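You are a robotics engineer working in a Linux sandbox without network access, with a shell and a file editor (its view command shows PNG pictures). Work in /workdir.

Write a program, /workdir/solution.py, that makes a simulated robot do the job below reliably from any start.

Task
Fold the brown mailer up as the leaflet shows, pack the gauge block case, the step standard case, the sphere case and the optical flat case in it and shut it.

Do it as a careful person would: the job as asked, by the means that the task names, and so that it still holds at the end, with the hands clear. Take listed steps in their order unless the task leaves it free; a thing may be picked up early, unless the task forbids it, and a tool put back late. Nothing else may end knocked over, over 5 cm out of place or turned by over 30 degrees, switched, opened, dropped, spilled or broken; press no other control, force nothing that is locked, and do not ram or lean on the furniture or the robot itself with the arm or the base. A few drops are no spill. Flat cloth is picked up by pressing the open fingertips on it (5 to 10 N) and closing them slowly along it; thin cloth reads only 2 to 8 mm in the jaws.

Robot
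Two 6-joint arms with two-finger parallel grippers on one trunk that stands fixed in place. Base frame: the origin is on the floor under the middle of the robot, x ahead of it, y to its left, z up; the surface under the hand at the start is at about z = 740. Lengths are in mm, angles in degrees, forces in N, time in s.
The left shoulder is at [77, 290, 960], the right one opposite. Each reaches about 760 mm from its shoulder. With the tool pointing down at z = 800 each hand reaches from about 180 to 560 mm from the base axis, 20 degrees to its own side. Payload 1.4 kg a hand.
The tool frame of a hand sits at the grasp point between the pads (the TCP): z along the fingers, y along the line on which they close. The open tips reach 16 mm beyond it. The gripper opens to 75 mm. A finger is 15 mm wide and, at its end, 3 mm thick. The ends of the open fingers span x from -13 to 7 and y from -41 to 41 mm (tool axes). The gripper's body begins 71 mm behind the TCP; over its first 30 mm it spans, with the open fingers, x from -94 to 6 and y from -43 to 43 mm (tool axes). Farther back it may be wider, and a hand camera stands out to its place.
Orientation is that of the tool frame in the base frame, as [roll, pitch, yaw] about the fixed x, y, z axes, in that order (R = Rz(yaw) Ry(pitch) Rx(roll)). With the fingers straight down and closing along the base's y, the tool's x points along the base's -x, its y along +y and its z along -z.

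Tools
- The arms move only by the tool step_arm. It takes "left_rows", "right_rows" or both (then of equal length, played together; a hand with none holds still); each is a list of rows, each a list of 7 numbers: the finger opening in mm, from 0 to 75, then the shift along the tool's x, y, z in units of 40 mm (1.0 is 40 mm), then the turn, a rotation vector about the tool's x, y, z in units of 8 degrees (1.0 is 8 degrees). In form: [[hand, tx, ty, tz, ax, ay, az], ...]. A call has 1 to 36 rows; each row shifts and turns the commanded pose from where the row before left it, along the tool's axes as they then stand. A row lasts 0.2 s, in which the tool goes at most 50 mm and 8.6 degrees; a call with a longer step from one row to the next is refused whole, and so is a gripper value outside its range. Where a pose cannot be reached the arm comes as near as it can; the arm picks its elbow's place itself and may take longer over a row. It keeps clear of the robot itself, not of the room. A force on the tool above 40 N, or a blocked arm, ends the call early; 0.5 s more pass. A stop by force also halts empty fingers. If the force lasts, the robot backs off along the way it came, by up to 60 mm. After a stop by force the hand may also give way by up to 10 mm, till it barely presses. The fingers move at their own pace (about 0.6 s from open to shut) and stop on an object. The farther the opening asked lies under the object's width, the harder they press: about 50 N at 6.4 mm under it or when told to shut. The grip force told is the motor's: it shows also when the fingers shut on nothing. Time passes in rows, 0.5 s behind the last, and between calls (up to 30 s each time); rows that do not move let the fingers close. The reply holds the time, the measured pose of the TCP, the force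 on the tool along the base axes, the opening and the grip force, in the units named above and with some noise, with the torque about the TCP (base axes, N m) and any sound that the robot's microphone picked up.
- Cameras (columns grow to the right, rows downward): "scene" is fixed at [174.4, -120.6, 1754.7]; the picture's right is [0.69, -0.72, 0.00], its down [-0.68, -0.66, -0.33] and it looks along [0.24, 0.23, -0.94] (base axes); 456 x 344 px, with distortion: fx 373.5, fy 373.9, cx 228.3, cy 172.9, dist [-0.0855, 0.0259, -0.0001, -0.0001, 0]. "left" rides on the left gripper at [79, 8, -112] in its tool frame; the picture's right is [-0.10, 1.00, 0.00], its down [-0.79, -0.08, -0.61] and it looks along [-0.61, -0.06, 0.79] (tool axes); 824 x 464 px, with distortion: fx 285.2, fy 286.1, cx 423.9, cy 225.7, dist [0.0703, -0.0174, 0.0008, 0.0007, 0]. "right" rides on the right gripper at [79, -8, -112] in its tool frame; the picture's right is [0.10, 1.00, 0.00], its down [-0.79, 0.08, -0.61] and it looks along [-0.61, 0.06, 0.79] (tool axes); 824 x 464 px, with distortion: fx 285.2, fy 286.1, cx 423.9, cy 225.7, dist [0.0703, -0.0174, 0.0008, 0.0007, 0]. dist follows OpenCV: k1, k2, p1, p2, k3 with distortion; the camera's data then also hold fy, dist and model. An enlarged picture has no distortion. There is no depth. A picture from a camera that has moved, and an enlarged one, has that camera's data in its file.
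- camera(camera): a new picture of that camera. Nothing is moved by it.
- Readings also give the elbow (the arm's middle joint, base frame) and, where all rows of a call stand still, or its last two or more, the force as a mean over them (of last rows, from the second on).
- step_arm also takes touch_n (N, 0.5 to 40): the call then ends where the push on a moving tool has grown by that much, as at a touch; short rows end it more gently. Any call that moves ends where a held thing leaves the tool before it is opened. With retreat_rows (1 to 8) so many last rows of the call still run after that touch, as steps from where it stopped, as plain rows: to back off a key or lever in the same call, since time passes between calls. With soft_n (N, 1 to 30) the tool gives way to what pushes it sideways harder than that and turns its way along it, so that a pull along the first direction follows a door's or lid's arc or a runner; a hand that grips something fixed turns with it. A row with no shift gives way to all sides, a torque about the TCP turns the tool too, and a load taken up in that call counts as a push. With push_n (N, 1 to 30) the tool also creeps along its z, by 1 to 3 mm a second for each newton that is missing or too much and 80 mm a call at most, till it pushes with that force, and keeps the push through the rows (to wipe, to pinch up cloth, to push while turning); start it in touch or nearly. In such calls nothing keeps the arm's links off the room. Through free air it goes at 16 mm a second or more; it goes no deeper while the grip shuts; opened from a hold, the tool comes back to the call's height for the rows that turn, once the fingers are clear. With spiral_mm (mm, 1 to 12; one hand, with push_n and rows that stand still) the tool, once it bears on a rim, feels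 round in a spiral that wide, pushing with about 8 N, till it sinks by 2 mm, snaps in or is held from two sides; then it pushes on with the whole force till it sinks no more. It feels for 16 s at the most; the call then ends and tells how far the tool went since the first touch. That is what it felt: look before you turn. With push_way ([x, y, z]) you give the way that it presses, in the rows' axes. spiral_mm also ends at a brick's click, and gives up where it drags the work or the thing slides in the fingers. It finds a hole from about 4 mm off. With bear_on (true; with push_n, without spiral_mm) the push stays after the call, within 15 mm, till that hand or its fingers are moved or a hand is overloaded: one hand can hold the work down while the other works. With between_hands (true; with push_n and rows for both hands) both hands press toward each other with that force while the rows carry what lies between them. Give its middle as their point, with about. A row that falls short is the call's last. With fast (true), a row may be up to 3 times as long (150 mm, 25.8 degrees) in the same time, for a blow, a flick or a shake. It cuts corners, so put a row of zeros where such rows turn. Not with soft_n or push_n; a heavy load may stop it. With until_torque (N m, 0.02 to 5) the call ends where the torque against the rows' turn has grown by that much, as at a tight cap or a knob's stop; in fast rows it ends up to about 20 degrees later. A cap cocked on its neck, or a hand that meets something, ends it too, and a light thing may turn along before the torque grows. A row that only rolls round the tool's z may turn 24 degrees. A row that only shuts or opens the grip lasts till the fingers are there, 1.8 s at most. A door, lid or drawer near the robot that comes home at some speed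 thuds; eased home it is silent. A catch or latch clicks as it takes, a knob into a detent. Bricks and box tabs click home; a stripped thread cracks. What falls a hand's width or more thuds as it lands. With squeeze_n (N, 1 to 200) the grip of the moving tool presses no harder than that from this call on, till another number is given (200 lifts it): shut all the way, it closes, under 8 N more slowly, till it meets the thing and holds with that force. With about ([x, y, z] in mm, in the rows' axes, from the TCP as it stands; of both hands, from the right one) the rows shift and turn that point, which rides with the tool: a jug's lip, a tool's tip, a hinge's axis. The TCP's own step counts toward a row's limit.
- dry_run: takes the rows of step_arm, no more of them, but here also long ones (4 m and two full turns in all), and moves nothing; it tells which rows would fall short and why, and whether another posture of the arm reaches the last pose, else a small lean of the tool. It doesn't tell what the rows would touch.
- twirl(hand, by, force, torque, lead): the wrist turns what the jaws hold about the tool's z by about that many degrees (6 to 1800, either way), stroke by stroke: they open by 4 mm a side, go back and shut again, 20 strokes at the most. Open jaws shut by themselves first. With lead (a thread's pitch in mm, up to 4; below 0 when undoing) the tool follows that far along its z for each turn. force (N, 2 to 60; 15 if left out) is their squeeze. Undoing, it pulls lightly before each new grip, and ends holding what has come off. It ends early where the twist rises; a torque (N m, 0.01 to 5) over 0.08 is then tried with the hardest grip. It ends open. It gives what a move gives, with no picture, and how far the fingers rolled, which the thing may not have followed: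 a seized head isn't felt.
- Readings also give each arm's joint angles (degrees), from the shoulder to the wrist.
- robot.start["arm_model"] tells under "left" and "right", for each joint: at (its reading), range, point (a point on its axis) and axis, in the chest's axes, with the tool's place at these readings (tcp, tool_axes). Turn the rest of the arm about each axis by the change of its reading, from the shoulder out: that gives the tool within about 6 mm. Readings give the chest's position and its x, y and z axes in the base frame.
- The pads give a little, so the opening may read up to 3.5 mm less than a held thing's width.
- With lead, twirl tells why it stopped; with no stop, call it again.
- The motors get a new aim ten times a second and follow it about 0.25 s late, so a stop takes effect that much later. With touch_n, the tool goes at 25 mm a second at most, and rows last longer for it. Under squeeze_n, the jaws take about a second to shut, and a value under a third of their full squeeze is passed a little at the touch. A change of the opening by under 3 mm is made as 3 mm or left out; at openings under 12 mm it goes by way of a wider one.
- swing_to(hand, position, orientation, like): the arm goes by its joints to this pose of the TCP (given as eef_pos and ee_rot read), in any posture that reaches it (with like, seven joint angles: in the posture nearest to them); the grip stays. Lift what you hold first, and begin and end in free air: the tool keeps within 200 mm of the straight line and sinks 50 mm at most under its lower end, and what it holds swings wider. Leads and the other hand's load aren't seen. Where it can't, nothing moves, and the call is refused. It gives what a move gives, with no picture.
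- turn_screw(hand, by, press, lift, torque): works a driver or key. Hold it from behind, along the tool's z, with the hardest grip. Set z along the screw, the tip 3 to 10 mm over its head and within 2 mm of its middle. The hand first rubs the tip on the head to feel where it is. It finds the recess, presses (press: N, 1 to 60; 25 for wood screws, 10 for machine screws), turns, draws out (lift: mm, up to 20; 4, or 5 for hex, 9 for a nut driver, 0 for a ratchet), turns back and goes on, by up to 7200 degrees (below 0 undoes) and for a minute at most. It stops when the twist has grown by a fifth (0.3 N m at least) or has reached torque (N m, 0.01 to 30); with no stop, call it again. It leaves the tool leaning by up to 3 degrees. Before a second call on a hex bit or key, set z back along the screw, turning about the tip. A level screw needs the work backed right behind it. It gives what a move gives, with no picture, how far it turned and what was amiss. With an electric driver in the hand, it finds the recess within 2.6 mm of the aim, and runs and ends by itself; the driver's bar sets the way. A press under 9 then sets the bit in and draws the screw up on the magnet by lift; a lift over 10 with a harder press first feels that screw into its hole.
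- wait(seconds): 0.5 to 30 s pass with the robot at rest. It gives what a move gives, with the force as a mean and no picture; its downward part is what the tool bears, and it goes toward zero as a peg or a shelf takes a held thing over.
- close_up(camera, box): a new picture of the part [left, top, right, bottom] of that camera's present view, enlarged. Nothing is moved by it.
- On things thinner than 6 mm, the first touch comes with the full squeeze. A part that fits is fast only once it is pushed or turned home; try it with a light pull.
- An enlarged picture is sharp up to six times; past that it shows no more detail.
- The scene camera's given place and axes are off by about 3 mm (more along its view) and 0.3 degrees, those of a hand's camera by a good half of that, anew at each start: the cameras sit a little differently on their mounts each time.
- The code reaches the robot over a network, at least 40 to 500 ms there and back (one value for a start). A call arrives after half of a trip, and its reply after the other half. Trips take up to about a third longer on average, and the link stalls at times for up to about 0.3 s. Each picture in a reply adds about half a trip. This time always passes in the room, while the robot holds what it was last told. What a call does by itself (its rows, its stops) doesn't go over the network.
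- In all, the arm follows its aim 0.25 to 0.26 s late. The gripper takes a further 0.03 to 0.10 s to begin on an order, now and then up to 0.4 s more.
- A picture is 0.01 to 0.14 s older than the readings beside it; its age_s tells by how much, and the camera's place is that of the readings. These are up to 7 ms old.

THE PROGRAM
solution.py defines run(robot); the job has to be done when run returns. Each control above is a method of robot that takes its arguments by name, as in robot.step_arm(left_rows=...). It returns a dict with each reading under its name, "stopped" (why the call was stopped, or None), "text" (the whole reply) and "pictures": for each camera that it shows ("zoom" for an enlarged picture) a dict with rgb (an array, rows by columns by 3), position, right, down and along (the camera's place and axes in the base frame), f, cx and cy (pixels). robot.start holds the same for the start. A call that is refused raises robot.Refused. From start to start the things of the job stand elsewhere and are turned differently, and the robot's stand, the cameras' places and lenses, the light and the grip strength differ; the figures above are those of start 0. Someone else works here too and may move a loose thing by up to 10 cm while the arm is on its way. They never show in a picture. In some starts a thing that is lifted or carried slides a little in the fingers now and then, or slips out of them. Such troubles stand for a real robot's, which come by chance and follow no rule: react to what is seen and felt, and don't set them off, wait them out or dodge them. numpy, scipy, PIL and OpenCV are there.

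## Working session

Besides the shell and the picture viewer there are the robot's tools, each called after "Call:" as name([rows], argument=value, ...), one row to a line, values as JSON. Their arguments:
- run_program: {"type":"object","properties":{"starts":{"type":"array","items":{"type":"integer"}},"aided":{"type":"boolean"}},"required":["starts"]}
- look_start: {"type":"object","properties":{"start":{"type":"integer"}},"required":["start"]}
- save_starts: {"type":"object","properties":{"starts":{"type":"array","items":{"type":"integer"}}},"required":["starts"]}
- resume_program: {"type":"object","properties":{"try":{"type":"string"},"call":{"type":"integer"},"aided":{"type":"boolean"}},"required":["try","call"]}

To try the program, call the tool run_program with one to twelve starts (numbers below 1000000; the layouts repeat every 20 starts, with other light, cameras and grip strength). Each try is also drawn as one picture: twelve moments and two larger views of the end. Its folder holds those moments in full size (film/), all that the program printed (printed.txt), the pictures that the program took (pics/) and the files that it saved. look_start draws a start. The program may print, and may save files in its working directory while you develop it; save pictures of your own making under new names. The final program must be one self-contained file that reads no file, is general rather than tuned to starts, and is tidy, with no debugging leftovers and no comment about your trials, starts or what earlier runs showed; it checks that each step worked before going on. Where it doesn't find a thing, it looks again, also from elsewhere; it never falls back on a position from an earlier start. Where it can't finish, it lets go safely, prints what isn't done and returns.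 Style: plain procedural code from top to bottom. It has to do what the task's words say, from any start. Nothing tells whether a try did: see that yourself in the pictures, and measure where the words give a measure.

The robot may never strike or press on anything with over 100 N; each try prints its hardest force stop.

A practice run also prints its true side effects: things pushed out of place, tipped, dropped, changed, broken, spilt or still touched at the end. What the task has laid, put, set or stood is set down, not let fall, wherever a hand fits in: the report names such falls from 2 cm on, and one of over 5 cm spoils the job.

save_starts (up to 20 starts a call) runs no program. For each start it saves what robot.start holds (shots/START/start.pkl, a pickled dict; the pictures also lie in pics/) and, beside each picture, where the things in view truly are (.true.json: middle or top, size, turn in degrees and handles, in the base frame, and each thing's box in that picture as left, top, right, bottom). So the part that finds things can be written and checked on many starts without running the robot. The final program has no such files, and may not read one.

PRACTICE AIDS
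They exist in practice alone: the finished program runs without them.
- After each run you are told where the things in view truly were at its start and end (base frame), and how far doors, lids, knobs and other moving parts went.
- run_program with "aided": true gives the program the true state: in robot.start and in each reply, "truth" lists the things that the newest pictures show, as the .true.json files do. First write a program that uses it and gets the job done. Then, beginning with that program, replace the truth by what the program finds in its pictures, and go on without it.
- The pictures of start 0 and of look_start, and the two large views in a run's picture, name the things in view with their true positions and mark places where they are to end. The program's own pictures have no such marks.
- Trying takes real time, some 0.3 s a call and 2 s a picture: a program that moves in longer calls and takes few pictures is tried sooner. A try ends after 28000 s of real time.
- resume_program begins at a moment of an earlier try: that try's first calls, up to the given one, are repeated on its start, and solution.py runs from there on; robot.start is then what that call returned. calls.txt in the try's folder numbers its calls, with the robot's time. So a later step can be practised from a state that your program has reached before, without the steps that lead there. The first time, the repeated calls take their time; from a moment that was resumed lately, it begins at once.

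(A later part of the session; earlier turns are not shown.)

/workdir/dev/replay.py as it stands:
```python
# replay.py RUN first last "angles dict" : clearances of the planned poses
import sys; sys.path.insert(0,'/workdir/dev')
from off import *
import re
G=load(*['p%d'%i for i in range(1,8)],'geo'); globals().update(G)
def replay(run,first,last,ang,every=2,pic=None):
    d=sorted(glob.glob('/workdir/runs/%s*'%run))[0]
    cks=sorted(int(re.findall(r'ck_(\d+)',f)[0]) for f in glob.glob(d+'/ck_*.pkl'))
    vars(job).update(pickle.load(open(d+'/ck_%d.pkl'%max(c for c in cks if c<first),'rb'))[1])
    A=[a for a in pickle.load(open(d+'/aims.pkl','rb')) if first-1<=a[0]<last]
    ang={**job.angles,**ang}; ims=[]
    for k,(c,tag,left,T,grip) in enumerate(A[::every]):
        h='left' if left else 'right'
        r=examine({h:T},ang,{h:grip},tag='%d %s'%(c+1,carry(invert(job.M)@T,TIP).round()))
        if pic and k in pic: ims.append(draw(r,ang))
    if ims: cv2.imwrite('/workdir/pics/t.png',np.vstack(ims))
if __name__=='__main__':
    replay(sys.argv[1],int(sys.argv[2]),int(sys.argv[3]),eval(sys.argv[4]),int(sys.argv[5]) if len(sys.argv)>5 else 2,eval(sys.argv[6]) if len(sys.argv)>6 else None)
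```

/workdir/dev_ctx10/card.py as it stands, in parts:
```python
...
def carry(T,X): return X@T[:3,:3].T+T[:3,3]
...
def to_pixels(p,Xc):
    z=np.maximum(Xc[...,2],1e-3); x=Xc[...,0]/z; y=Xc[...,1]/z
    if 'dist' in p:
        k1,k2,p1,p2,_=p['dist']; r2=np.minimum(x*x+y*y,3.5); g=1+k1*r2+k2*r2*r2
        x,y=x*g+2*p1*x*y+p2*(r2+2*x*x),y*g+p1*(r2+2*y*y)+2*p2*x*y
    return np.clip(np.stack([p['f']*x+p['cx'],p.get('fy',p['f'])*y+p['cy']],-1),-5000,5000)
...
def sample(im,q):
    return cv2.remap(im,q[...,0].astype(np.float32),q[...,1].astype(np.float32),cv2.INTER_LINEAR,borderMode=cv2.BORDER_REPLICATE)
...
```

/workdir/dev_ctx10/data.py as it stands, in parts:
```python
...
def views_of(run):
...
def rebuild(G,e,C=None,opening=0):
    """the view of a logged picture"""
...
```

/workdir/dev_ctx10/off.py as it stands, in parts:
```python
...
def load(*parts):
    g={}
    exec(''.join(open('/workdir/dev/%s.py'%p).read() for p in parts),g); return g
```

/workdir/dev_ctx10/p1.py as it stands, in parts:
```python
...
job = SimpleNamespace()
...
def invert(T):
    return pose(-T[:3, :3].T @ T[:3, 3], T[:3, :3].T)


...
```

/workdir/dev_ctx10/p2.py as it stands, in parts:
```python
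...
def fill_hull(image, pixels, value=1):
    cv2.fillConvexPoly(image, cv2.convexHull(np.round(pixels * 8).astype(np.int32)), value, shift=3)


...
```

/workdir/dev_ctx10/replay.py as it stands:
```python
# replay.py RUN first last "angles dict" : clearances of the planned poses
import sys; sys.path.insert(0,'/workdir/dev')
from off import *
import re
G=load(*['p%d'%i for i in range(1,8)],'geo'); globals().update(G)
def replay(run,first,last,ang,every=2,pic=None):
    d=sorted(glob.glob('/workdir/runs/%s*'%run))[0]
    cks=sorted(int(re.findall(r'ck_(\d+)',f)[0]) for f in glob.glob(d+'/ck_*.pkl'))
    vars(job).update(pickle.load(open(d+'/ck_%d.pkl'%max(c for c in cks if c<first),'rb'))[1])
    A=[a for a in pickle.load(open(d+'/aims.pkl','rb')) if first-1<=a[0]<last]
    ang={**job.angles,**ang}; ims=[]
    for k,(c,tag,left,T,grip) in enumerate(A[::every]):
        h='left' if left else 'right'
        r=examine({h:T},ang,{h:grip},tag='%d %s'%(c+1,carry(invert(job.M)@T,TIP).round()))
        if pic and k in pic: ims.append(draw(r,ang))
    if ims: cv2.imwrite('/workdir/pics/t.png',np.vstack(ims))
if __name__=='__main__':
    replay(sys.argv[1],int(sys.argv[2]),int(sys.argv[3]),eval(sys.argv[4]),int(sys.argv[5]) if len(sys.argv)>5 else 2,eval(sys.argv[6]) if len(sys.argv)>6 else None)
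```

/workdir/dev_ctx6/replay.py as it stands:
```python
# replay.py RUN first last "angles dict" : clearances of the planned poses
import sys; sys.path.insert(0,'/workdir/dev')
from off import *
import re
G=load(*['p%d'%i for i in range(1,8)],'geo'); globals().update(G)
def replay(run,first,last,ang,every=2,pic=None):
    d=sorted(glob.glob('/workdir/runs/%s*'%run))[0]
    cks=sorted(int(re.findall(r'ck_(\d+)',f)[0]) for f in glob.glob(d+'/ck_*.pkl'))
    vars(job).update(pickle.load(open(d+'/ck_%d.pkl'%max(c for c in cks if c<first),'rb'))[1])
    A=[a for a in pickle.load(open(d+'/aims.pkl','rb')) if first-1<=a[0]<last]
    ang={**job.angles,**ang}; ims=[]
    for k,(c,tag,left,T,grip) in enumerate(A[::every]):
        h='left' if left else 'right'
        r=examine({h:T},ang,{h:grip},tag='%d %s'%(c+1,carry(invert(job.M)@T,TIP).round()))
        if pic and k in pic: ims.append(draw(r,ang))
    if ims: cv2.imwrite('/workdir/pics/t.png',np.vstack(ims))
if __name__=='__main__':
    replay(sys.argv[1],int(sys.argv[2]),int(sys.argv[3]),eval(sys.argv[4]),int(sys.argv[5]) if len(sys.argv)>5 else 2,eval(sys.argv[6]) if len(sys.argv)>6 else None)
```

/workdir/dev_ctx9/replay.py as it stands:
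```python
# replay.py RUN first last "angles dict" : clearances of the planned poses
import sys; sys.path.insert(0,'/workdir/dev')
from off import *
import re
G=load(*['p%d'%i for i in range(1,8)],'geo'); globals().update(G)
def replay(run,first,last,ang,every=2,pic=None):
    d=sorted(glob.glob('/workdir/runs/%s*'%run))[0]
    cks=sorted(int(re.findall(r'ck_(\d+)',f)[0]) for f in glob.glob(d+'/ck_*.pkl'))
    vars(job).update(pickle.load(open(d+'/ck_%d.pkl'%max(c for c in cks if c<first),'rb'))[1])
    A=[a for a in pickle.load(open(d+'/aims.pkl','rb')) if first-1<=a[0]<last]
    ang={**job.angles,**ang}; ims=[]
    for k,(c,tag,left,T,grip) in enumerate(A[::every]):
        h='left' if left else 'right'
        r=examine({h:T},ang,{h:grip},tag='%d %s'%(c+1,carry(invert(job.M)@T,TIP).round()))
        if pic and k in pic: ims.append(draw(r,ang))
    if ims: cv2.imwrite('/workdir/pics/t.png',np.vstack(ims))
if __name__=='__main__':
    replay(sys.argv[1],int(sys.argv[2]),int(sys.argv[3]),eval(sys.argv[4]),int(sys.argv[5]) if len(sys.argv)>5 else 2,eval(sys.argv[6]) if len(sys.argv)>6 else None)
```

View /workdir/runs/076_start6/film.png

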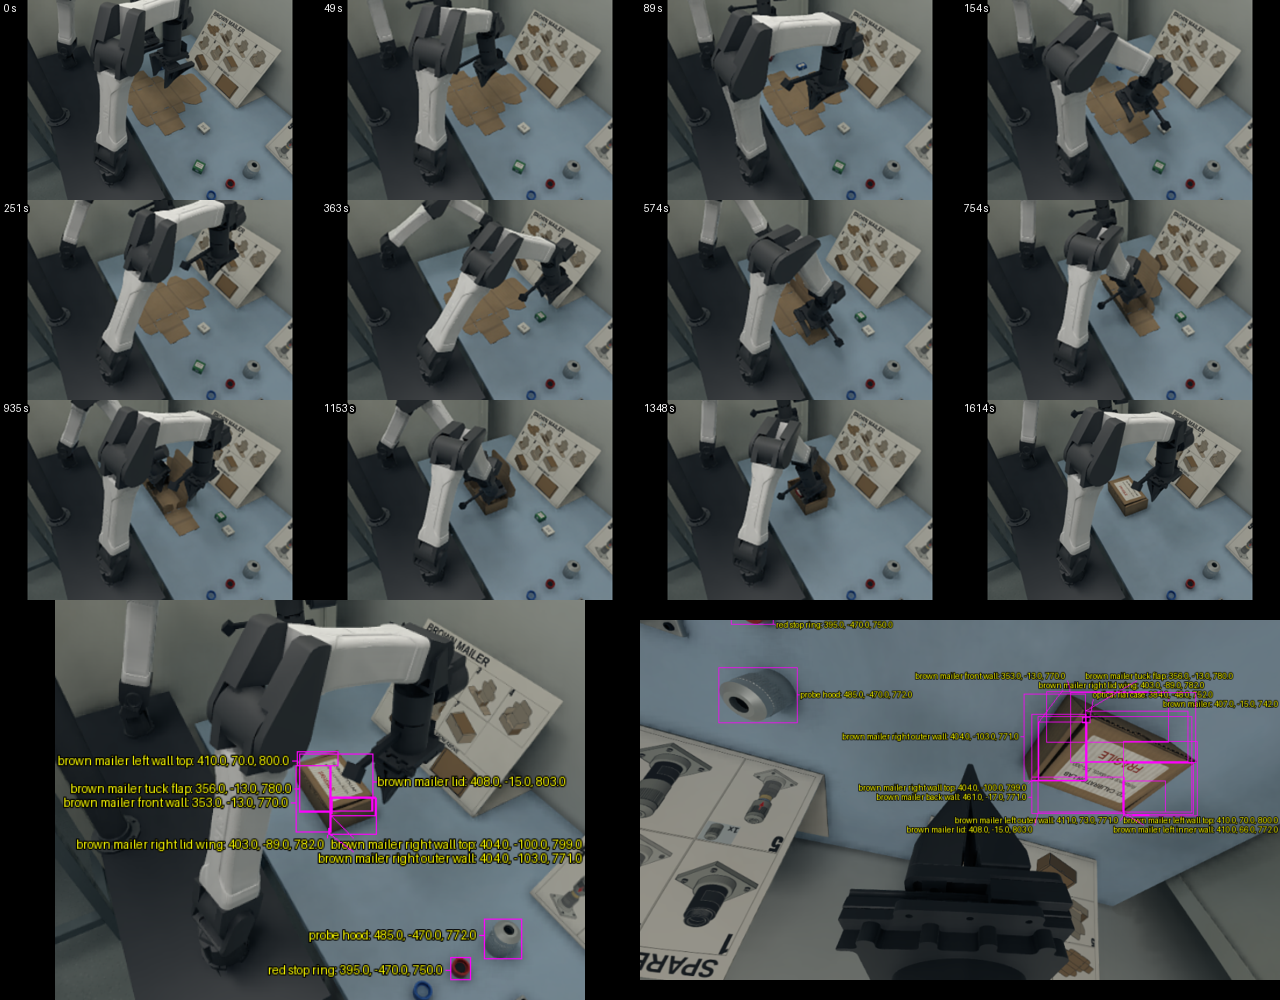

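```bash
cd /workdir && cat dev/p2.py
```

```text
# ---------------------------------------------------------------- the mailer's shape

THICK = 3.0
CARGO = np.array([(u, v, w) for u in (-45, 50) for v in (-65, 65) for w in (3, 27)])     # where the cases come to lie
LABEL = np.array([(u, v, 0) for u in (126, 202) for v in (-60, 60)])                     # white, on the lid's outer face


def both_sides(half):
    return half + [(u, -v) for u, v in half[::-1]]


def make_panels():
    """For each panel: its parent, a point of its crease, the way out from the crease and its outline in the blank."""
    panels = {
        'floor': (None, (0, 0), (1, 0), both_sides([(-54, 88.2), (54, 88.2)])),
        'front': ('floor', (-54, 0), (-1, 0),
                  both_sides([(-100.3, 0.1), (-102.3, 6.3), (-106, 9.8), (-111.1, 11.2), (-111.1, 85), (-54, 85)])),
        'back': ('floor', (54, 0), (1, 0), both_sides([(54, 85), (112.2, 85)])),
        'lid': ('back', (112, 0), (1, 0), both_sides([(112.2, 77.3), (216.7, 77.3)])),
        'tuck': ('lid', (216.5, 0), (1, 0),
                 both_sides([(216.7, 72), (246, 72), (254.4, 70.3), (261.7, 65.4), (266.3, 58.4), (268.1, 50)]))}
    ear = [(57.3, 85), (57.3, 129.9), (61.3, 134), (93.4, 134), (107.5, 109.5), (109.2, 85)]
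    paired = {
        'front ear': ('front', 85, [(-u, v) for u, v in ear]),
        'back ear': ('back', 85, ear),
        'outer': ('floor', 88.2, [(-53.8, 88.2), (-55.1, 95), (-55, 146.3), (55, 146.3), (55.1, 95), (53.8, 88.2)]),
        'top': ('outer', 146.3, [(-51, 146.3), (-50.5, 153), (50.5, 153), (51, 146.3)]),
        'inner': ('top', 153, [(-50.5, 153), (-47.7, 208), (-39, 208), (-36.6, 210.6), (-19.8, 210.6), (-17.3, 208),
                               (17.3, 208), (19.8, 210.6), (36.6, 210.6), (39, 208), (47.7, 208), (50.5, 153)]),
        'wing': ('lid', 77, [(115.1, 77.3), (115.9, 84.5), (119.5, 92.7), (125.3, 100.5), (134.4, 109.2),
                             (147.5, 118.6), (159, 125.3), (192.5, 125.3), (209.9, 77.3)])}
    for side, s in SIGN.items():
        for name, (parent, v, outline) in paired.items():
            panels[side + ' ' + name] = (parent if parent in panels else side + ' ' + parent, (0, s * v), (0, s),
                                         [(a, s * b) for a, b in outline])
    return panels


def make_rim():
    """Points along the rim of every panel but for its own crease: their places, the rim's direction and the panel's number."""
    places, ways, owners = [], [], []
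    for k, (parent, crease, out, outline) in enumerate(PANELS.values()):
        corners = np.array(outline, float)
        for a, b in zip(corners, np.roll(corners, -1, 0)):
            count = 0 if parent and ((a + b) / 2 - crease) @ out < 1 else int(np.linalg.norm(b - a) / 5)
            for s in (np.arange(count) + 0.5) / max(count, 1):
                places.append([*(a + (b - a) * s), 0])
                ways.append([*unit(b - a), 0])
                owners.append(k)
    return np.array(places), np.array(ways), np.array(owners)


def make_outline(name):
    corners = np.array(PANELS[name][3], float)
    return np.vstack([np.linspace(a, b, max(1, int(np.linalg.norm(b - a) / 15)), endpoint=False)
                      for a, b in zip(corners, np.roll(corners, -1, 0))])


PANELS = make_panels()
NAMES = list(PANELS)
RIM, RIM_WAY, RIM_OWNER = make_rim()
OUTLINES = [make_outline(name) for name in NAMES]
OUTLINE = np.vstack([np.c_[outline, np.full(len(outline), THICK / 2)] for outline in OUTLINES])
OUTLINE_OWNER = np.repeat(np.arange(len(NAMES)), [len(outline) for outline in OUTLINES])


def panel_frames(angles):
    """Where each panel's flat coordinates go, in the mailer's frame, at these crease angles."""
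    frames = {'floor': np.eye(4)}
    for name in NAMES[1:]:
        parent, crease, out, _ = PANELS[name]
        R, c = turn((out[1], -out[0], 0), angles.get(name, 0.0)), np.array([*crease, THICK / 2])
        frames[name] = frames[parent] @ pose(c - R @ c, R)
    return frames


# ---------------------------------------------------------------- pictures

def camera_pose(picture):
    U, _, V = np.linalg.svd(np.array([picture['right'], picture['down'], picture['along']], float).T)
    return pose(picture['position'], U @ V)


def to_pixels(picture, X):
    """Pixels of points given in the camera's frame."""
    depth = np.maximum(X[..., 2], 1e-3)
    x, y = X[..., 0] / depth, X[..., 1] / depth
    if 'dist' in picture:
        k1, k2, p1, p2, _ = picture['dist']
        r2 = np.minimum(x * x + y * y, 3.5)
        g = 1 + k1 * r2 + k2 * r2 * r2
        x, y = x * g + 2 * p1 * x * y + p2 * (r2 + 2 * x * x), y * g + p1 * (r2 + 2 * y * y) + 2 * p2 * x * y
    return np.clip(np.stack([picture['f'] * x + picture['cx'], picture.get('fy', picture['f']) * y + picture['cy']], -1),
                   -5000, 5000)


def sample(image, pixels):
    return cv2.remap(image, pixels[..., 0].astype(np.float32), pixels[..., 1].astype(np.float32), cv2.INTER_LINEAR,
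                     borderMode=cv2.BORDER_REPLICATE)


def fill_hull(image, pixels, value=1):
    cv2.fillConvexPoly(image, cv2.convexHull(np.round(pixels * 8).astype(np.int32)), value, shift=3)


def hand_shape(opening):
    """The corners of the two fingers and of the gripper's body, in the tool's frame."""
    finger = ((-6, 16, 3), (-22, -8, 8), (-52, -35, 18), (-90, -62, 27))
    fingers = [[(x, s * (opening / 2 + y), z) for far, z, thick in finger for x in (far, 6) for y in (0, thick)] for s in (1, -1)]
    return fingers + [[(x, y, z) for x in (-94, 10) for y in (-54, 54) for z in (-60, -100)]]


def make_view(camera, picture, C, hidden):
    """A picture with its camera's pose and its colours, taken against those of the table top."""
    image = cv2.GaussianBlur(picture['rgb'].astype(np.float32), (0, 0), 0.8) + 2
    logs = np.log(image)
    warm, green, light = logs[..., 0] - logs[..., 2], logs[..., 1] - (logs[..., 0] + logs[..., 2]) / 2, image.mean(2)
    if camera not in job.tints:
        bright = light > 0.6 * np.percentile(light, 85)
        table = bright & (warm < np.percentile(warm[bright], 8) + 0.1)
        job.tints[camera] = [np.median(colour[table]) for colour in (warm, green, light)]
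    warm, green, light = warm - job.tints[camera][0], green - job.tints[camera][1], light / job.tints[camera][2] * ~hidden
    card = (warm > 0.47) & (np.abs(green) < 0.14) & (light > 0.15)
    bare = (warm < 0.4) & (light > 0.5)
    evidence = cv2.resize(card.astype(np.float32) - bare, None, fx=0.25, fy=0.25, interpolation=cv2.INTER_AREA)
    return SimpleNamespace(picture=picture, C=C, warm=warm, green=green, light=light, card=card, bare=bare, evidence=evidence)


def look(camera):
    picture = job.robot.camera(camera=camera)['pictures'][camera]
    hidden = np.zeros(picture['rgb'].shape[:2], np.uint8)
    if camera == 'scene':
        return make_view(camera, picture, camera_pose(picture), hidden > 0)
    mount = invert(read_pose(job.reply, camera)) @ camera_pose(picture) @ job.arms[camera].seat
    for part in hand_shape(job.reply[camera + '_opening']):
        fill_hull(hidden, to_pixels(picture, carry(invert(mount), part)))
    view = make_view(camera, picture, where(camera) @ mount, cv2.dilate(hidden, np.ones((9, 9), np.uint8)) > 0)
    view.mount = mount
    return view


def climb(score, start, steps, halvings):
    """Searches from start for the highest score, in ever smaller steps along each axis."""
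    x, best = np.array(start, float), score(np.array(start, float))
    for scale in 0.5 ** np.arange(halvings + 1):
        for _ in range(8):
            before = best
            for step in np.vstack([np.diag(steps), -np.diag(steps)]) * scale:
                value = score(x + step)
                if value > best:
                    x, best = x + step, value
            if best == before:
                break
    return x, best


# ---------------------------------------------------------------- finding the mailer

def silhouette(picture, frames):
    """The rim points on the mailer's outline, for panel frames in the camera's frame: their flat places, panels,
    pixels and outward normals."""
    rows, columns = picture['rgb'].shape[:2]
    mask = np.zeros((rows, columns), np.uint8)
    for T, outline in zip(frames, OUTLINES):
        for w in (0, THICK / 2, THICK):
            X = carry(T, np.c_[outline, np.full(len(outline), w)])
            if (X[:, 2] > 10).sum() > 2:
                cv2.fillPoly(mask, [np.round(to_pixels(picture, X[X[:, 2] > 10]) * 8).astype(np.int32)], 1, shift=3)
    middle = RIM + [0, 0, THICK / 2]
    X = placed(frames, middle, RIM_OWNER)
    pixels = to_pixels(picture, X)
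    along = to_pixels(picture, placed(frames, middle + RIM_WAY, RIM_OWNER)) - pixels
    size = np.linalg.norm(along, axis=1)
    normals = np.c_[along[:, 1], -along[:, 0]] / np.maximum(size, 1e-6)[:, None]
    ok = ((X[:, 2] > 30) & (np.hypot(X[:, 0], X[:, 1]) < 1.7 * X[:, 2]) & (pixels > 5).all(1)
          & (pixels < [columns - 6, rows - 6]).all(1) & (size > 0.25 * picture['f'] / np.maximum(X[:, 2], 1)))
    rise = ((to_pixels(picture, placed(frames, RIM + [0, 0, THICK], RIM_OWNER)) - pixels) * normals).sum(1)
    ahead, behind = [sample(mask, (pixels + s * (np.abs(rise) + 2.5)[:, None] * normals)[None])[0] for s in (1, -1)]
    ok &= ahead != behind
    outward = np.where(ahead < behind, 1, -1)
    places = np.c_[RIM[:, :2], np.where(rise * outward > 0, THICK, 0)]
    return (places[ok], RIM_OWNER[ok], to_pixels(picture, placed(frames, places, RIM_OWNER))[ok],
            (normals * outward[:, None])[ok])


def placed(frames, places, owners):
    return np.einsum('nij,nj->ni', frames[owners, :3, :3], places) + frames[owners, :3, 3]


def find_edges(view, pixels, normals, reach):
    """How far along each normal the card gives way to a lit background, and whether it does."""
    s = np.arange(-reach - 3, reach + 3.01, 0.5)
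    line = pixels[:, None] + s[None, :, None] * normals[:, None]
    warm, light, green = sample(view.warm, line), sample(view.light, line), sample(view.green, line)
    inside, outside, slope, s = warm[:, :-12], warm[:, 12:], warm[:, 4:-8] - warm[:, 8:-4], s[6:-6]
    ok = (inside > 0.4) & (outside < 0.4) & (inside - outside > 0.25) & (light[:, 12:] > 0.45) & (green[:, :-12] > -0.14)
    k = np.clip(np.argmax(np.where(ok, slope * (1 - 0.4 * np.abs(s) / reach), -1), 1), 1, len(s) - 2)
    i = np.arange(len(pixels))
    a, b, c = slope[i, k - 1], slope[i, k], slope[i, k + 1]
    return s[k] + 0.5 * np.clip(0.5 * (a - c) / np.minimum(a - 2 * b + c, -1e-4), -1, 1), ok[i, k] & (b > 0.13)


def frames_of(M, angles):
    return M @ np.array(list(panel_frames(angles).values()))


def align(views, frames_at, start, spread, reaches):
    """Lays the outline on the card's edges. frames_at gives the panels' frames in each camera for a set of numbers,
    which are expected within spread of zero. Gives the numbers, how sure each is and the edges' misses."""
    x, doubt, misses = np.array(start, float), np.array(spread, float), np.zeros(0)
    for reach in reaches:
        edges = []
        for view, frames in zip(views, frames_at(x)):
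            places, owners, pixels, normals = silhouette(view.picture, frames)
            off, ok = find_edges(view, pixels, normals, reach) if len(pixels) else (np.zeros(0), np.zeros(0, bool))
            edges.append((places[ok], owners[ok], normals[ok], ((pixels * normals).sum(1) + off)[ok]))

        def misses_at(x):
            return np.concatenate([(to_pixels(view.picture, placed(frames, places, owners)) * normals).sum(1) - goal
                                   for view, frames, (places, owners, normals, goal) in zip(views, frames_at(x), edges)])

        misses = misses_at(x)
        J = np.array([misses_at(x + d) - misses for d in np.eye(len(x)) * 0.01]).T / 0.01
        for _ in range(4):
            weight = 1 / (1 + (misses * 4 / reach) ** 2) / (0.4 + reach / 8) ** 2
            covariance = np.linalg.inv(J.T @ (J * weight[:, None]) + np.diag(np.power(spread, -2.0)))
            step = -covariance @ (J.T @ (weight * misses) + x / np.square(spread))
            x, misses, doubt = x + step, misses + J @ step, np.sqrt(np.diag(covariance))
    return x, doubt, misses


def covered(view, frames):
    """The part of a view's evidence that the mailer covers: with its card (1) or its label (2)."""
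    frames = invert(view.C) @ frames
    pixels, lid = to_pixels(view.picture, placed(frames, OUTLINE, OUTLINE_OWNER)), frames[NAMES.index('lid')]
    mask = np.zeros(view.evidence.shape, np.uint8)
    for outline in np.split(np.round((pixels - 1.5) * 2).astype(np.int32), np.cumsum([len(o) for o in OUTLINES[:-1]])):
        cv2.fillPoly(mask, [outline], 1, shift=3)
    if invert(lid)[2, 3] < 0:
        fill_hull(mask, (to_pixels(view.picture, carry(lid, LABEL)) - 1.5) / 4, 2)
    return mask


def agreement(views, M, angles):
    frames = frames_of(M, angles)
    return sum(view.evidence[covered(view, frames) == 1].sum() for view in views)


def near_table(view):
    """The part of a view's evidence that shows the table on this side of the leaflet, whose drawings are brown too."""
    rows, columns = np.indices(view.evidence.shape) * 4
    rays = np.dstack([columns - view.picture['cx'], rows - view.picture['cy'], 0 * rows + view.picture['f']]) @ view.C[:3, :3].T
    return rays[..., 0] * (view.C[2, 3] - TABLE) < rays[..., 2] * (view.C[0, 3] - 630)


def disagreement(views):
    """The share of the mailer, as it is believed to be, that the views contradict."""
    frames, wrong, seen = frames_of(job.M, job.angles), 0, 1
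    for view in views:
        mask, spot = covered(view, frames), np.ones((3, 3), np.uint8)
        core, around = cv2.erode(mask % 2, spot), (cv2.dilate(mask, spot, iterations=6) > 0) & (cv2.dilate(mask, spot) == 0)
        if 'left outer' in job.locked:
            fill_hull(core, (to_pixels(view.picture, carry(invert(view.C) @ job.M, CARGO)) - 1.5) / 4, 0)
        inside = view.evidence[core > 0]
        wrong += (inside < -0.5).sum() + (view.evidence[around & near_table(view)] > 0.9).sum()
        seen += (inside > 0.5).sum()
    return wrong / seen if seen > 100 else 1.0


def moved(M, x):
    return M @ pose([x[0], x[1], 0], turn(UP, x[2]))


def search_mailer(views, reach, turns):
    """Tries places all round the one where the mailer was expected, and takes the best."""
    def score(x):
        return agreement(views, moved(job.M, x), job.angles)

    steps = np.arange(-reach, reach + 1, 40)
    tries = sorted(((u, v, yaw) for u in steps for v in steps for yaw in range(-turns, turns + 1, 20)), key=score)
    job.M = moved(job.M, max((climb(score, x, (16, 16, 8), 3) for x in tries[-4:]), key=lambda found: found[1])[0])


def fit_mailer(views, loose):
    """Fits the mailer's pose and creases to the views. The loose creases may be far from their expected angles."""
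    loose = [name for name in loose if name not in job.locked]
    names = [name for name in dict.fromkeys([*loose, *job.angles]) if name not in job.locked]
    expected = np.array([job.angles.get(name, 0.0) for name in names])
    spread = np.r_[30, 30, 15, [30 if name in loose else 4 for name in names], np.full(2 * len(views), 0.12)]
    count = 3 + len(names)

    def state(x):
        return moved(job.M, x), {**job.locked, **dict(zip(names, expected + x[3:]))}

    def score(x):
        return agreement(views, *state(x)) - 2 * np.square(x / spread[:len(x)]).sum()

    def frames_at(x):
        frames = frames_of(*state(x[:count]))
        return [invert(nudge(view.C, np.r_[0, 0, 0, tilt, 0])) @ frames for view, tilt in zip(views, x[count:].reshape(-1, 2))]

    x = np.zeros(count)
    for _ in range(2):
        x[:3] = climb(lambda shift: score(np.r_[shift, x[3:]]), x[:3], (8, 8, 4), 2)[0]
        for k in range(3, 3 + len(loose)):
            x[k] = max(np.arange(-10, 106, 5) - expected[k - 3], key=lambda a: score(np.r_[x[:k], a, x[k + 1:]]))
    x, doubt, _ = align(views, frames_at, np.r_[x, np.zeros(2 * len(views))], spread, (10, 6, 4, 3))
    job.M, job.angles = state(x[:count])
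    job.doubt = dict(zip(names, doubt[3:]))


def glance(hand):
    """Corrects the mailer's pose by a picture from where the hand is. Tells whether it lies where it was thought to."""
    view = look(hand)
    x = align([view], lambda x: [invert(view.C) @ frames_of(moved(job.M, x), job.angles)], np.zeros(3), (2, 2, 0.4), (10, 6, 4))[0]
    job.M = moved(job.M, x)
    return disagreement([view]) < 0.1


# ---------------------------------------------------------------- calibration

def place_camera(view):
    """The camera's pose as the outline of the flat blank shows it, or None."""
    frames = frames_of(job.M, {})
    _, _, pixels, normals = silhouette(view.picture, invert(view.C) @ frames)
    if len(pixels) < 60:
        return None
    steps = np.arange(-48, 49, 3.0)
    shifts = np.stack(np.meshgrid(steps, steps), -1).reshape(-1, 1, 2)
    card, bare = [cv2.GaussianBlur(mask.astype(np.float32), (0, 0), 3) for mask in (view.card, view.bare)]
    score = (sample(card, pixels - 6 * normals + shifts) * sample(bare, pixels + 6 * normals + shifts)).sum(1)
    dx, dy = np.degrees(shifts[np.argmax(score), 0] / view.picture['f']) * 0.85
    x, _, misses = align([view], lambda x: [invert(nudge(view.C, x)) @ frames], (0, 0, 0, dy, -dx, 0),
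                         (20, 20, 20, 5, 5, 5), (16, 12, 8, 6, 4, 3))
    good = np.abs(misses) < 1
    return nudge(view.C, x) if good.sum() > 70 and good.mean() > 0.75 else None


def camera_shift(views):
    """How the camera sits off its told place, from where the tip of the shut fingers shows in these views."""
    tip = carry(invert(views[0].mount), (6, 0, 16))
    expected = to_pixels(views[0].picture, tip)
    grid = np.stack(np.meshgrid(np.arange(-120, 121), np.arange(-100, 161)), -1) / 8 + expected
    grey = np.percentile([sample(view.picture['rgb'].mean(2).astype(np.float32), grid) for view in views], 70, axis=0)
    dark = grey < (np.median(grey[:20]) + np.percentile(grey[-40:], 10)) / 2
    top = np.argmax(dark.sum(1) > 24)
    off = np.array([grid[top + 24:top + 80][dark[top + 24:top + 80]][:, 0].mean(), grid[top, 0, 1]]) - expected
    return pose(np.r_[-off * tip[2] / views[0].picture['f'], 0]) if np.abs(off).max() < 9 else np.eye(4)


def parked(hand):
    return pose([300, SIGN[hand] * 300, 985], attitude())


def fit_errors(arm):
    """Fits the arm's errors to the poses that its camera saw. Gives each view's miss in mm."""
    torques = [weight_torques(arm, q) for q, _ in arm.views]

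    def misses(x):
        errors = USUAL_ERRORS + x * ERROR_SPREAD
        offs = [invert(true_pose(arm, q, errors, t)) @ T for (q, T), t in zip(arm.views, torques)]
        return np.concatenate([np.r_[D[:3, 3] / 0.7, cv2.Rodrigues(D[:3, :3])[0].ravel() * 400] for D in offs] + [x * 0.5])

    found = least_squares(misses, (arm.errors - USUAL_ERRORS) / ERROR_SPREAD, loss='soft_l1', f_scale=2.0, max_nfev=30,
                          diff_step=1e-3)
    arm.errors = USUAL_ERRORS + found.x * ERROR_SPREAD
    arm.aim = true_pose(arm, arm.q)
    return np.linalg.norm(found.fun[:-len(found.x)].reshape(-1, 6)[:, :3], axis=1) * 0.7


def calibrate(hand):
    """Looks at the flat blank from the postures that the job uses, and learns where the hand truly is."""
    arm, s = job.arms[hand], SIGN[hand]
    arm.views, arm.grip, views = [], 0, []
    stops = [(-20, 110, 170, 0, 10, 0), (-60, 170, 90, 10, 0, -20), (0, 170, 80, -60, 10, 0), (10, 150, 120, -85, 40, 10),
             (70, 120, 100, -100, 25, 0), (130, 60, 130, -70, 10, 15), (40, 0, 90, -30, 0, 20), (-30, -40, 110, -10, 25, -15),
             (-80, 10, 80, 20, 20, 0), (-60, 60, 70, -80, 30, -15), (0, 90, 70, -90, 0, 15), (20, 220, 195, -15, 5, 0)]
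    for u, v, w, yaw, pitch, roll in stops:
        T = pose(job.M[:3, 3]) @ tool_at([u, s * v, w], attitude(s * yaw, pitch, s * roll))
        if ease(hand, T) < 3:
            continue
        move({hand: [T, T]}, step=40)
        views.append(look(hand))
        C = place_camera(views[-1])
        if C is not None:
            arm.views.append((joints_now(hand), C @ invert(views[-1].mount)))
            if len(arm.views) == 1:
                fit_errors(arm)
    move({hand: parked(hand)}, step=40)
    if len(arm.views) < 5:
        return False
    shift, mount = camera_shift(views), views[0].mount
    arm.seat = arm.seat @ shift
    arm.views = [(q, T @ mount @ invert(mount @ shift)) for q, T in arm.views]
    return np.sort(fit_errors(arm))[-2] < 2.5


def find_blank(known=False):
    """Finds the flat blank and calibrates both arms on it. It has to lie still from the first picture to the last."""
    for _ in range(4):
        move({hand: [parked(hand)] * 2 for hand in HANDS}, step=40)
        if not known:
            job.M = on_table(400, 0, 0)
            views = [look(camera) for camera in (*HANDS, 'scene')]
            search_mailer(views, 200, 60)
            fit_mailer(views[2:], ())
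        if all(calibrate(hand) for hand in HANDS):
            before = job.M
            move({'left': [parked('left')] * 2})
            fit_mailer([look('left')], ())
            if apart(before, job.M)[0] < 6 and apart(before, job.M)[1] < 1.5:
                job.M = before
                return
        known = False
    raise Unfinished('the flat mailer was not found')
```

```bash
cd /workdir && cat /tmp/b.py /tmp/c.py; for r in runs/076_start* runs/075_start{1,3,14,18}; do echo $r; grep FIT $r/log.txt | tail -1 | cut -c1-200; done; python3 /tmp/b.py 076_start6 770
```

```text
import sys; sys.path.insert(0,'/workdir/dev')
from replay import *
from data import views_of,rebuild
L=views_of(sys.argv[1]); c=int(sys.argv[2]); vars(job).update(pickle.load(open('runs/%s/ck_%d.pkl'%(sys.argv[1],c),'rb'))[1])
E=[e for e in L if e['count'] in (c-1,c)]; V=[rebuild(G,e) for e in E]
print(disagreement(V),job.angles)
ims=[]
for v in V:
    im=(v.picture['rgb'][...,::-1]*1.5).clip(0,255).astype(np.uint8); m=cv2.resize(covered(v,frames_of(job.M,job.angles)),None,fx=4,fy=4,interpolation=0)
    for k in (1,2): cv2.drawContours(im,cv2.findContours((m>=k).astype(np.uint8),cv2.RETR_LIST,cv2.CHAIN_APPROX_NONE)[0],-1,(0,255,0),1)
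    ev=cv2.cvtColor(cv2.resize(((v.evidence+1)*127).astype(np.uint8),None,fx=4,fy=4,interpolation=0),cv2.COLOR_GRAY2BGR)
    ys,xs=np.nonzero(m); x0=max(0,xs.mean().astype(int)-200); y0=max(0,ys.mean().astype(int)-130)
    ims.append(np.vstack([cv2.resize(i[y0:y0+260,x0:x0+400],(600,390)) for i in (im,ev)]))
cv2.imwrite('pics/t.png',np.hstack(ims))
# refit all logged surveys of some runs, compare with the truth
import sys; sys.path.insert(0,'/workdir/dev')
from replay import *
from data import views_of,rebuild
import collections
ERR=collections.defaultdict(list)
for run in sys.argv[1:]:
    L=[e for e in views_of(run) if e['tag']=='survey' or e['tag']=='<listcomp>']; offline()
    for a,b in zip(L,L[1:]):
        if a['camera']=='left' and b['camera']=='right' and b['count']==a['count']+1:
            job.tints=b['tints']; job.M=a['M']; job.angles=dict(a['angles']); t={**a['truth'],**b['truth']}
            job.locked={h+' '+n:v for h in HANDS for n,v in LOCKED_SIDE.items() if t.get(h+' outer',{}).get('now',job.angles.get(h+' outer',0))>85}
            V=[rebuild(G,e) for e in (a,b)]
            loose=[k for k in job.angles if k in ('lid','tuck','back','front') or (k in t and abs(t[k]['now']-job.angles[k])>5)]
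            fit_mailer(V,loose)
            print(run,b['count'],'%.3f'%disagreement(V),*['%s=%.0f[%.0f]'%(k,v,t[k]['now']) for k,v in job.angles.items() if k in t and k not in job.locked and abs(v-t[k]['now'])>3])
            for k,v in job.angles.items():
                if k in t and k not in job.locked: ERR[k].append(v-t[k]['now'])
for k,v in ERR.items(): print(k,len(v),'%.1f %.1f'%(np.mean(v),np.std(v)))
runs/076_start0
#794 FIT (422.9,4.3,2.1) true(426,2,2) dis 0.000 lid=90~2 tuck=87~2 Rwin=101~4[96] Lwin=99~4[94] back=93~0 front=90~0 0.4s
runs/076_start2
#785 FIT (415.9,-4.9,-1.7) true(422,-23,-2) dis 0.000 lid=90~2 tuck=87~2 Rwin=97~4[91] Lwin=99~4[93] back=94~0 front=90~0 0.4s
runs/076_start4
#778 FIT (406.8,-3.1,0.4) true(398,-13,0) dis 0.000 lid=95~3 tuck=84~3 Rwin=96~4[89] Lwin=98~4[92] back=93~0 front=90~0 0.8s
runs/076_start5
#810 FIT (412.7,-7.1,-2.3) true(405,-13,-2) dis 0.000 lid=91~2 tuck=86~1 Rwin=97~4[93] Lwin=99~4[94] back=93~0 front=90~0 0.5s
runs/076_start6
#770 FIT (412.3,-10.4,-2.0) true(407,-15,-2) dis 0.006 lid=90~2 tuck=87~2 Rwin=101~4[97] Lwin=98~4[94] back=93~0 front=90~0 0.5s
runs/076_start9
#770 FIT (411.9,-3.9,1.1) true(409,-10,1) dis 0.000 lid=90~3[91] tuck=87~2 Rwin=95~4[89] Lwin=96~4[89] back=93~0 front=90~0 0.5s
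runs/075_start1
#782 FIT (411.1,-1.3,-0.7) true(411,-3,-1) dis 0.000 lid=89~4 tuck=88~3 Rwin=96~4[91] Lwin=98~4[92] back=93~0 front=90~0 0.5s
runs/075_start3
#872 FIT (412.9,-5.9,0.3) true(404,-6,0) dis 0.000 lid=87~5 tuck=90~3 Rwin=95~4[93] Lwin=100~4[93] back=94~0 front=90~0 0.5s
runs/075_start14
#834 FIT (413.0,-4.4,0.4) true(419,-12,0) dis 0.000 lid=88~4[91] tuck=89~3 Rwin=101~4[95] Lwin=98~4[92] back=93~0 front=90~0[89] 0.6s
runs/075_start18
#905 FIT (412.9,5.0,2.7) true(414,-4,2) dis 0.000 lid=91~2[91] tuck=87~1[88] Rwin=95~4[88] Lwin=97~4[91] back=93~0 front=90~0[89] 0.6s
0.0058309037900874635 {'right front ear': 90, 'right back ear': 90, 'right outer': 90, 'right top': 82, 'right inner': 98, 'left front ear': 90, 'left back ear': 90, 'left outer': 90, 'left top': 82, 'left inner': 98, 'lid': np.float64(90.08563560605215), 'tuck': np.float64(87.2649001691397), 'right wing': np.float64(100.96999545189027), 'left wing': np.float64(98.37769858566338), 'back': np.float64(93.0284182461261), 'front': np.float64(89.9999022147575)}
```

View /workdir/pics/t.png

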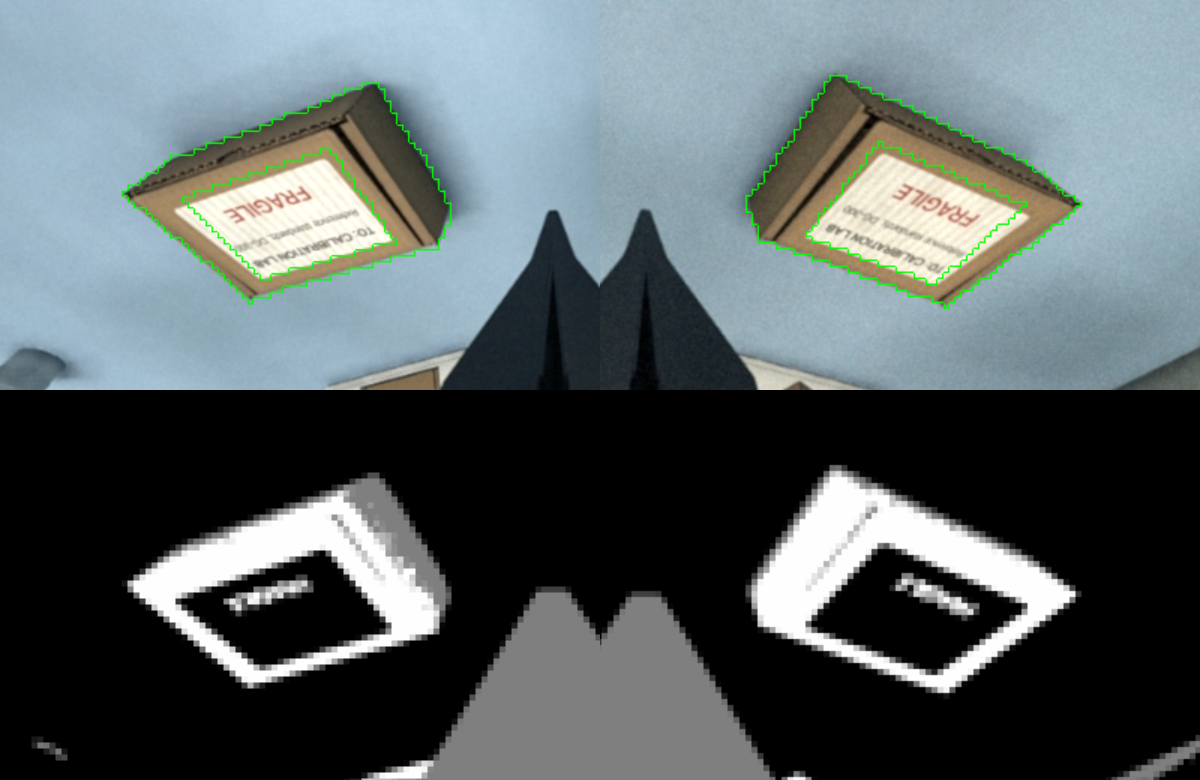

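```bash
cd /workdir && cat > /tmp/lab.py <<'E'
import sys; sys.path.insert(0,'/workdir/dev')
from replay import *
from data import views_of,rebuild
import glob
for run in sys.argv[1:]:
    L=views_of(run); c=L[-1]['count']; vars(job).update(pickle.load(open('runs/%s/ck_%d.pkl'%(run,c),'rb'))[1])
    V=[rebuild(G,e) for e in L[-2:]]
    top=np.stack(np.meshgrid(np.arange(-46,47.),np.arange(-72,73.),58.5),-1)[:,:,0]
    out=[]
    for v in V:
        white=sample(v.bare.astype(np.float32),to_pixels(v.picture,carry(invert(v.C)@job.M,top)))
        m=np.zeros(white.shape,np.uint8); fill_hull(m,np.argwhere(cv2.morphologyEx(white,cv2.MORPH_OPEN,np.ones((3,3)))>0.5)[:,::-1])
        P=top[m>0]; out.append((P.mean(0)[:2],P.min(0)[:2],P.max(0)[:2]))
    print(run,'disp %.1f'%(out[1][0][1]-out[0][0][1]),'u %.1f'%((out[0][0][0]+out[1][0][0])/2),*out[0],*out[1], carry(invert(job.M),V[0].C[:3,3]))
E
python3 /tmp/lab.py 076_start{0,2,4,5,6,9} 075_start{1,3,14,18}; for r in runs/076_start* runs/075_start{1,3,14,18}; do echo $r $(grep lower_lid $r/log.txt | tail -2 | head -1| cut -c1-100); done
```

```text
076_start0 disp -1.7 u 0.0 [-0.40962939 -0.78850125] [-38. -63.] [37. 61.] [ 0.50362515 -2.4474624 ] [-37. -64.] [38. 59.] [-105.08722602  249.09522666  326.29754689]
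076_start2 disp -1.0 u -0.2 [ 0.00735213 -1.82080544] [-37. -63.] [37. 59.] [-0.37021739 -2.8601087 ] [-38. -64.] [37. 59.] [-121.11977402  244.12028631  321.64557678]
076_start4 disp -2.2 u -0.4 [-0.49978453  0.62335704] [-38. -61.] [37. 62.] [-0.22406371 -1.60966423] [-38. -63.] [37. 61.] [-111.65395713  241.63695505  325.37138799]
076_start5 disp -2.0 u 0.1 [ 0.05524437 -0.76430533] [-37. -62.] [37. 60.] [ 0.10284272 -2.785973  ] [-37. -64.] [37. 59.] [-125.05568069  241.6539576   323.95429617]
076_start6 disp 10.4 u 1.8 [ 1.48723748 -6.08723748] [-35. -71.] [38. 57.] [2.14599703 4.26725419] [-35. -59.] [39. 69.] [-120.73316698  243.76413885  325.89128594]
076_start9 disp -2.9 u -0.6 [-0.80491027  0.56313993] [-38. -61.] [36. 61.] [-0.47268589 -2.38554086] [-38. -64.] [37. 60.] [-108.71659151  248.06931939  325.97691885]
075_start1 disp -1.5 u 0.2 [ 0.01127038 -1.41437794] [-37. -63.] [37. 60.] [ 0.44926119 -2.89624076] [-37. -64.] [38. 59.] [-115.62608794  240.83354828  328.43036402]
075_start3 disp -1.3 u -0.1 [-0.33979846 -1.00390075] [-38. -63.] [37. 60.] [ 0.05335797 -2.28417735] [-37. -64.] [37. 60.] [-113.55953725  248.711462    326.98802067]
075_start14 disp -1.5 u -0.4 [-0.39424941  0.06009046] [-38. -62.] [37. 61.] [-0.34299206 -1.40577377] [-38. -63.] [37. 61.] [-112.54648284  243.77808802  325.23893734]
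075_start18 disp -2.5 u -0.2 [-0.20644327 -0.63010451] [-38. -63.] [37. 61.] [-0.19846337 -3.09392923] [-38. -64.] [37. 59.] [-101.79130781  249.81258351  326.10810011]
runs/076_start0 #786 lower_lid l(-18,-19,59) e(-0,1,-3) F(-0,0,-7) o64.2 lid=91 tuck=88
runs/076_start2 #775 lower_lid l(-19,-20,60) e(-1,0,-3) F(-0,2,-8) o64.0 lid=91 tuck=88
runs/076_start4 #768 lower_lid l(-20,-19,58) e(-2,1,-4) F(0,1,-6) o63.8 lid=91 tuck=88
runs/076_start5 #802 lower_lid l(-18,-18,59) e(0,2,-4) F(-0,1,-6) o64.0 lid=91 tuck=88
runs/076_start6 #760 lower_lid l(-16,-19,64) e(2,1,1) F(0,0,-7) o63.9 lid=86 Rwin=110 tuck=93
runs/076_start9 #762 lower_lid l(-21,-19,58) e(-3,1,-5) F(1,0,-6) o63.8 lid=91 tuck=88
runs/075_start1 #777 lower_lid grip l 74.9
runs/075_start3 #865 lower_lid grip l 75.0
runs/075_start14 #829 lower_lid grip l 74.6
runs/075_start18 #900 lower_lid grip l 74.5
```

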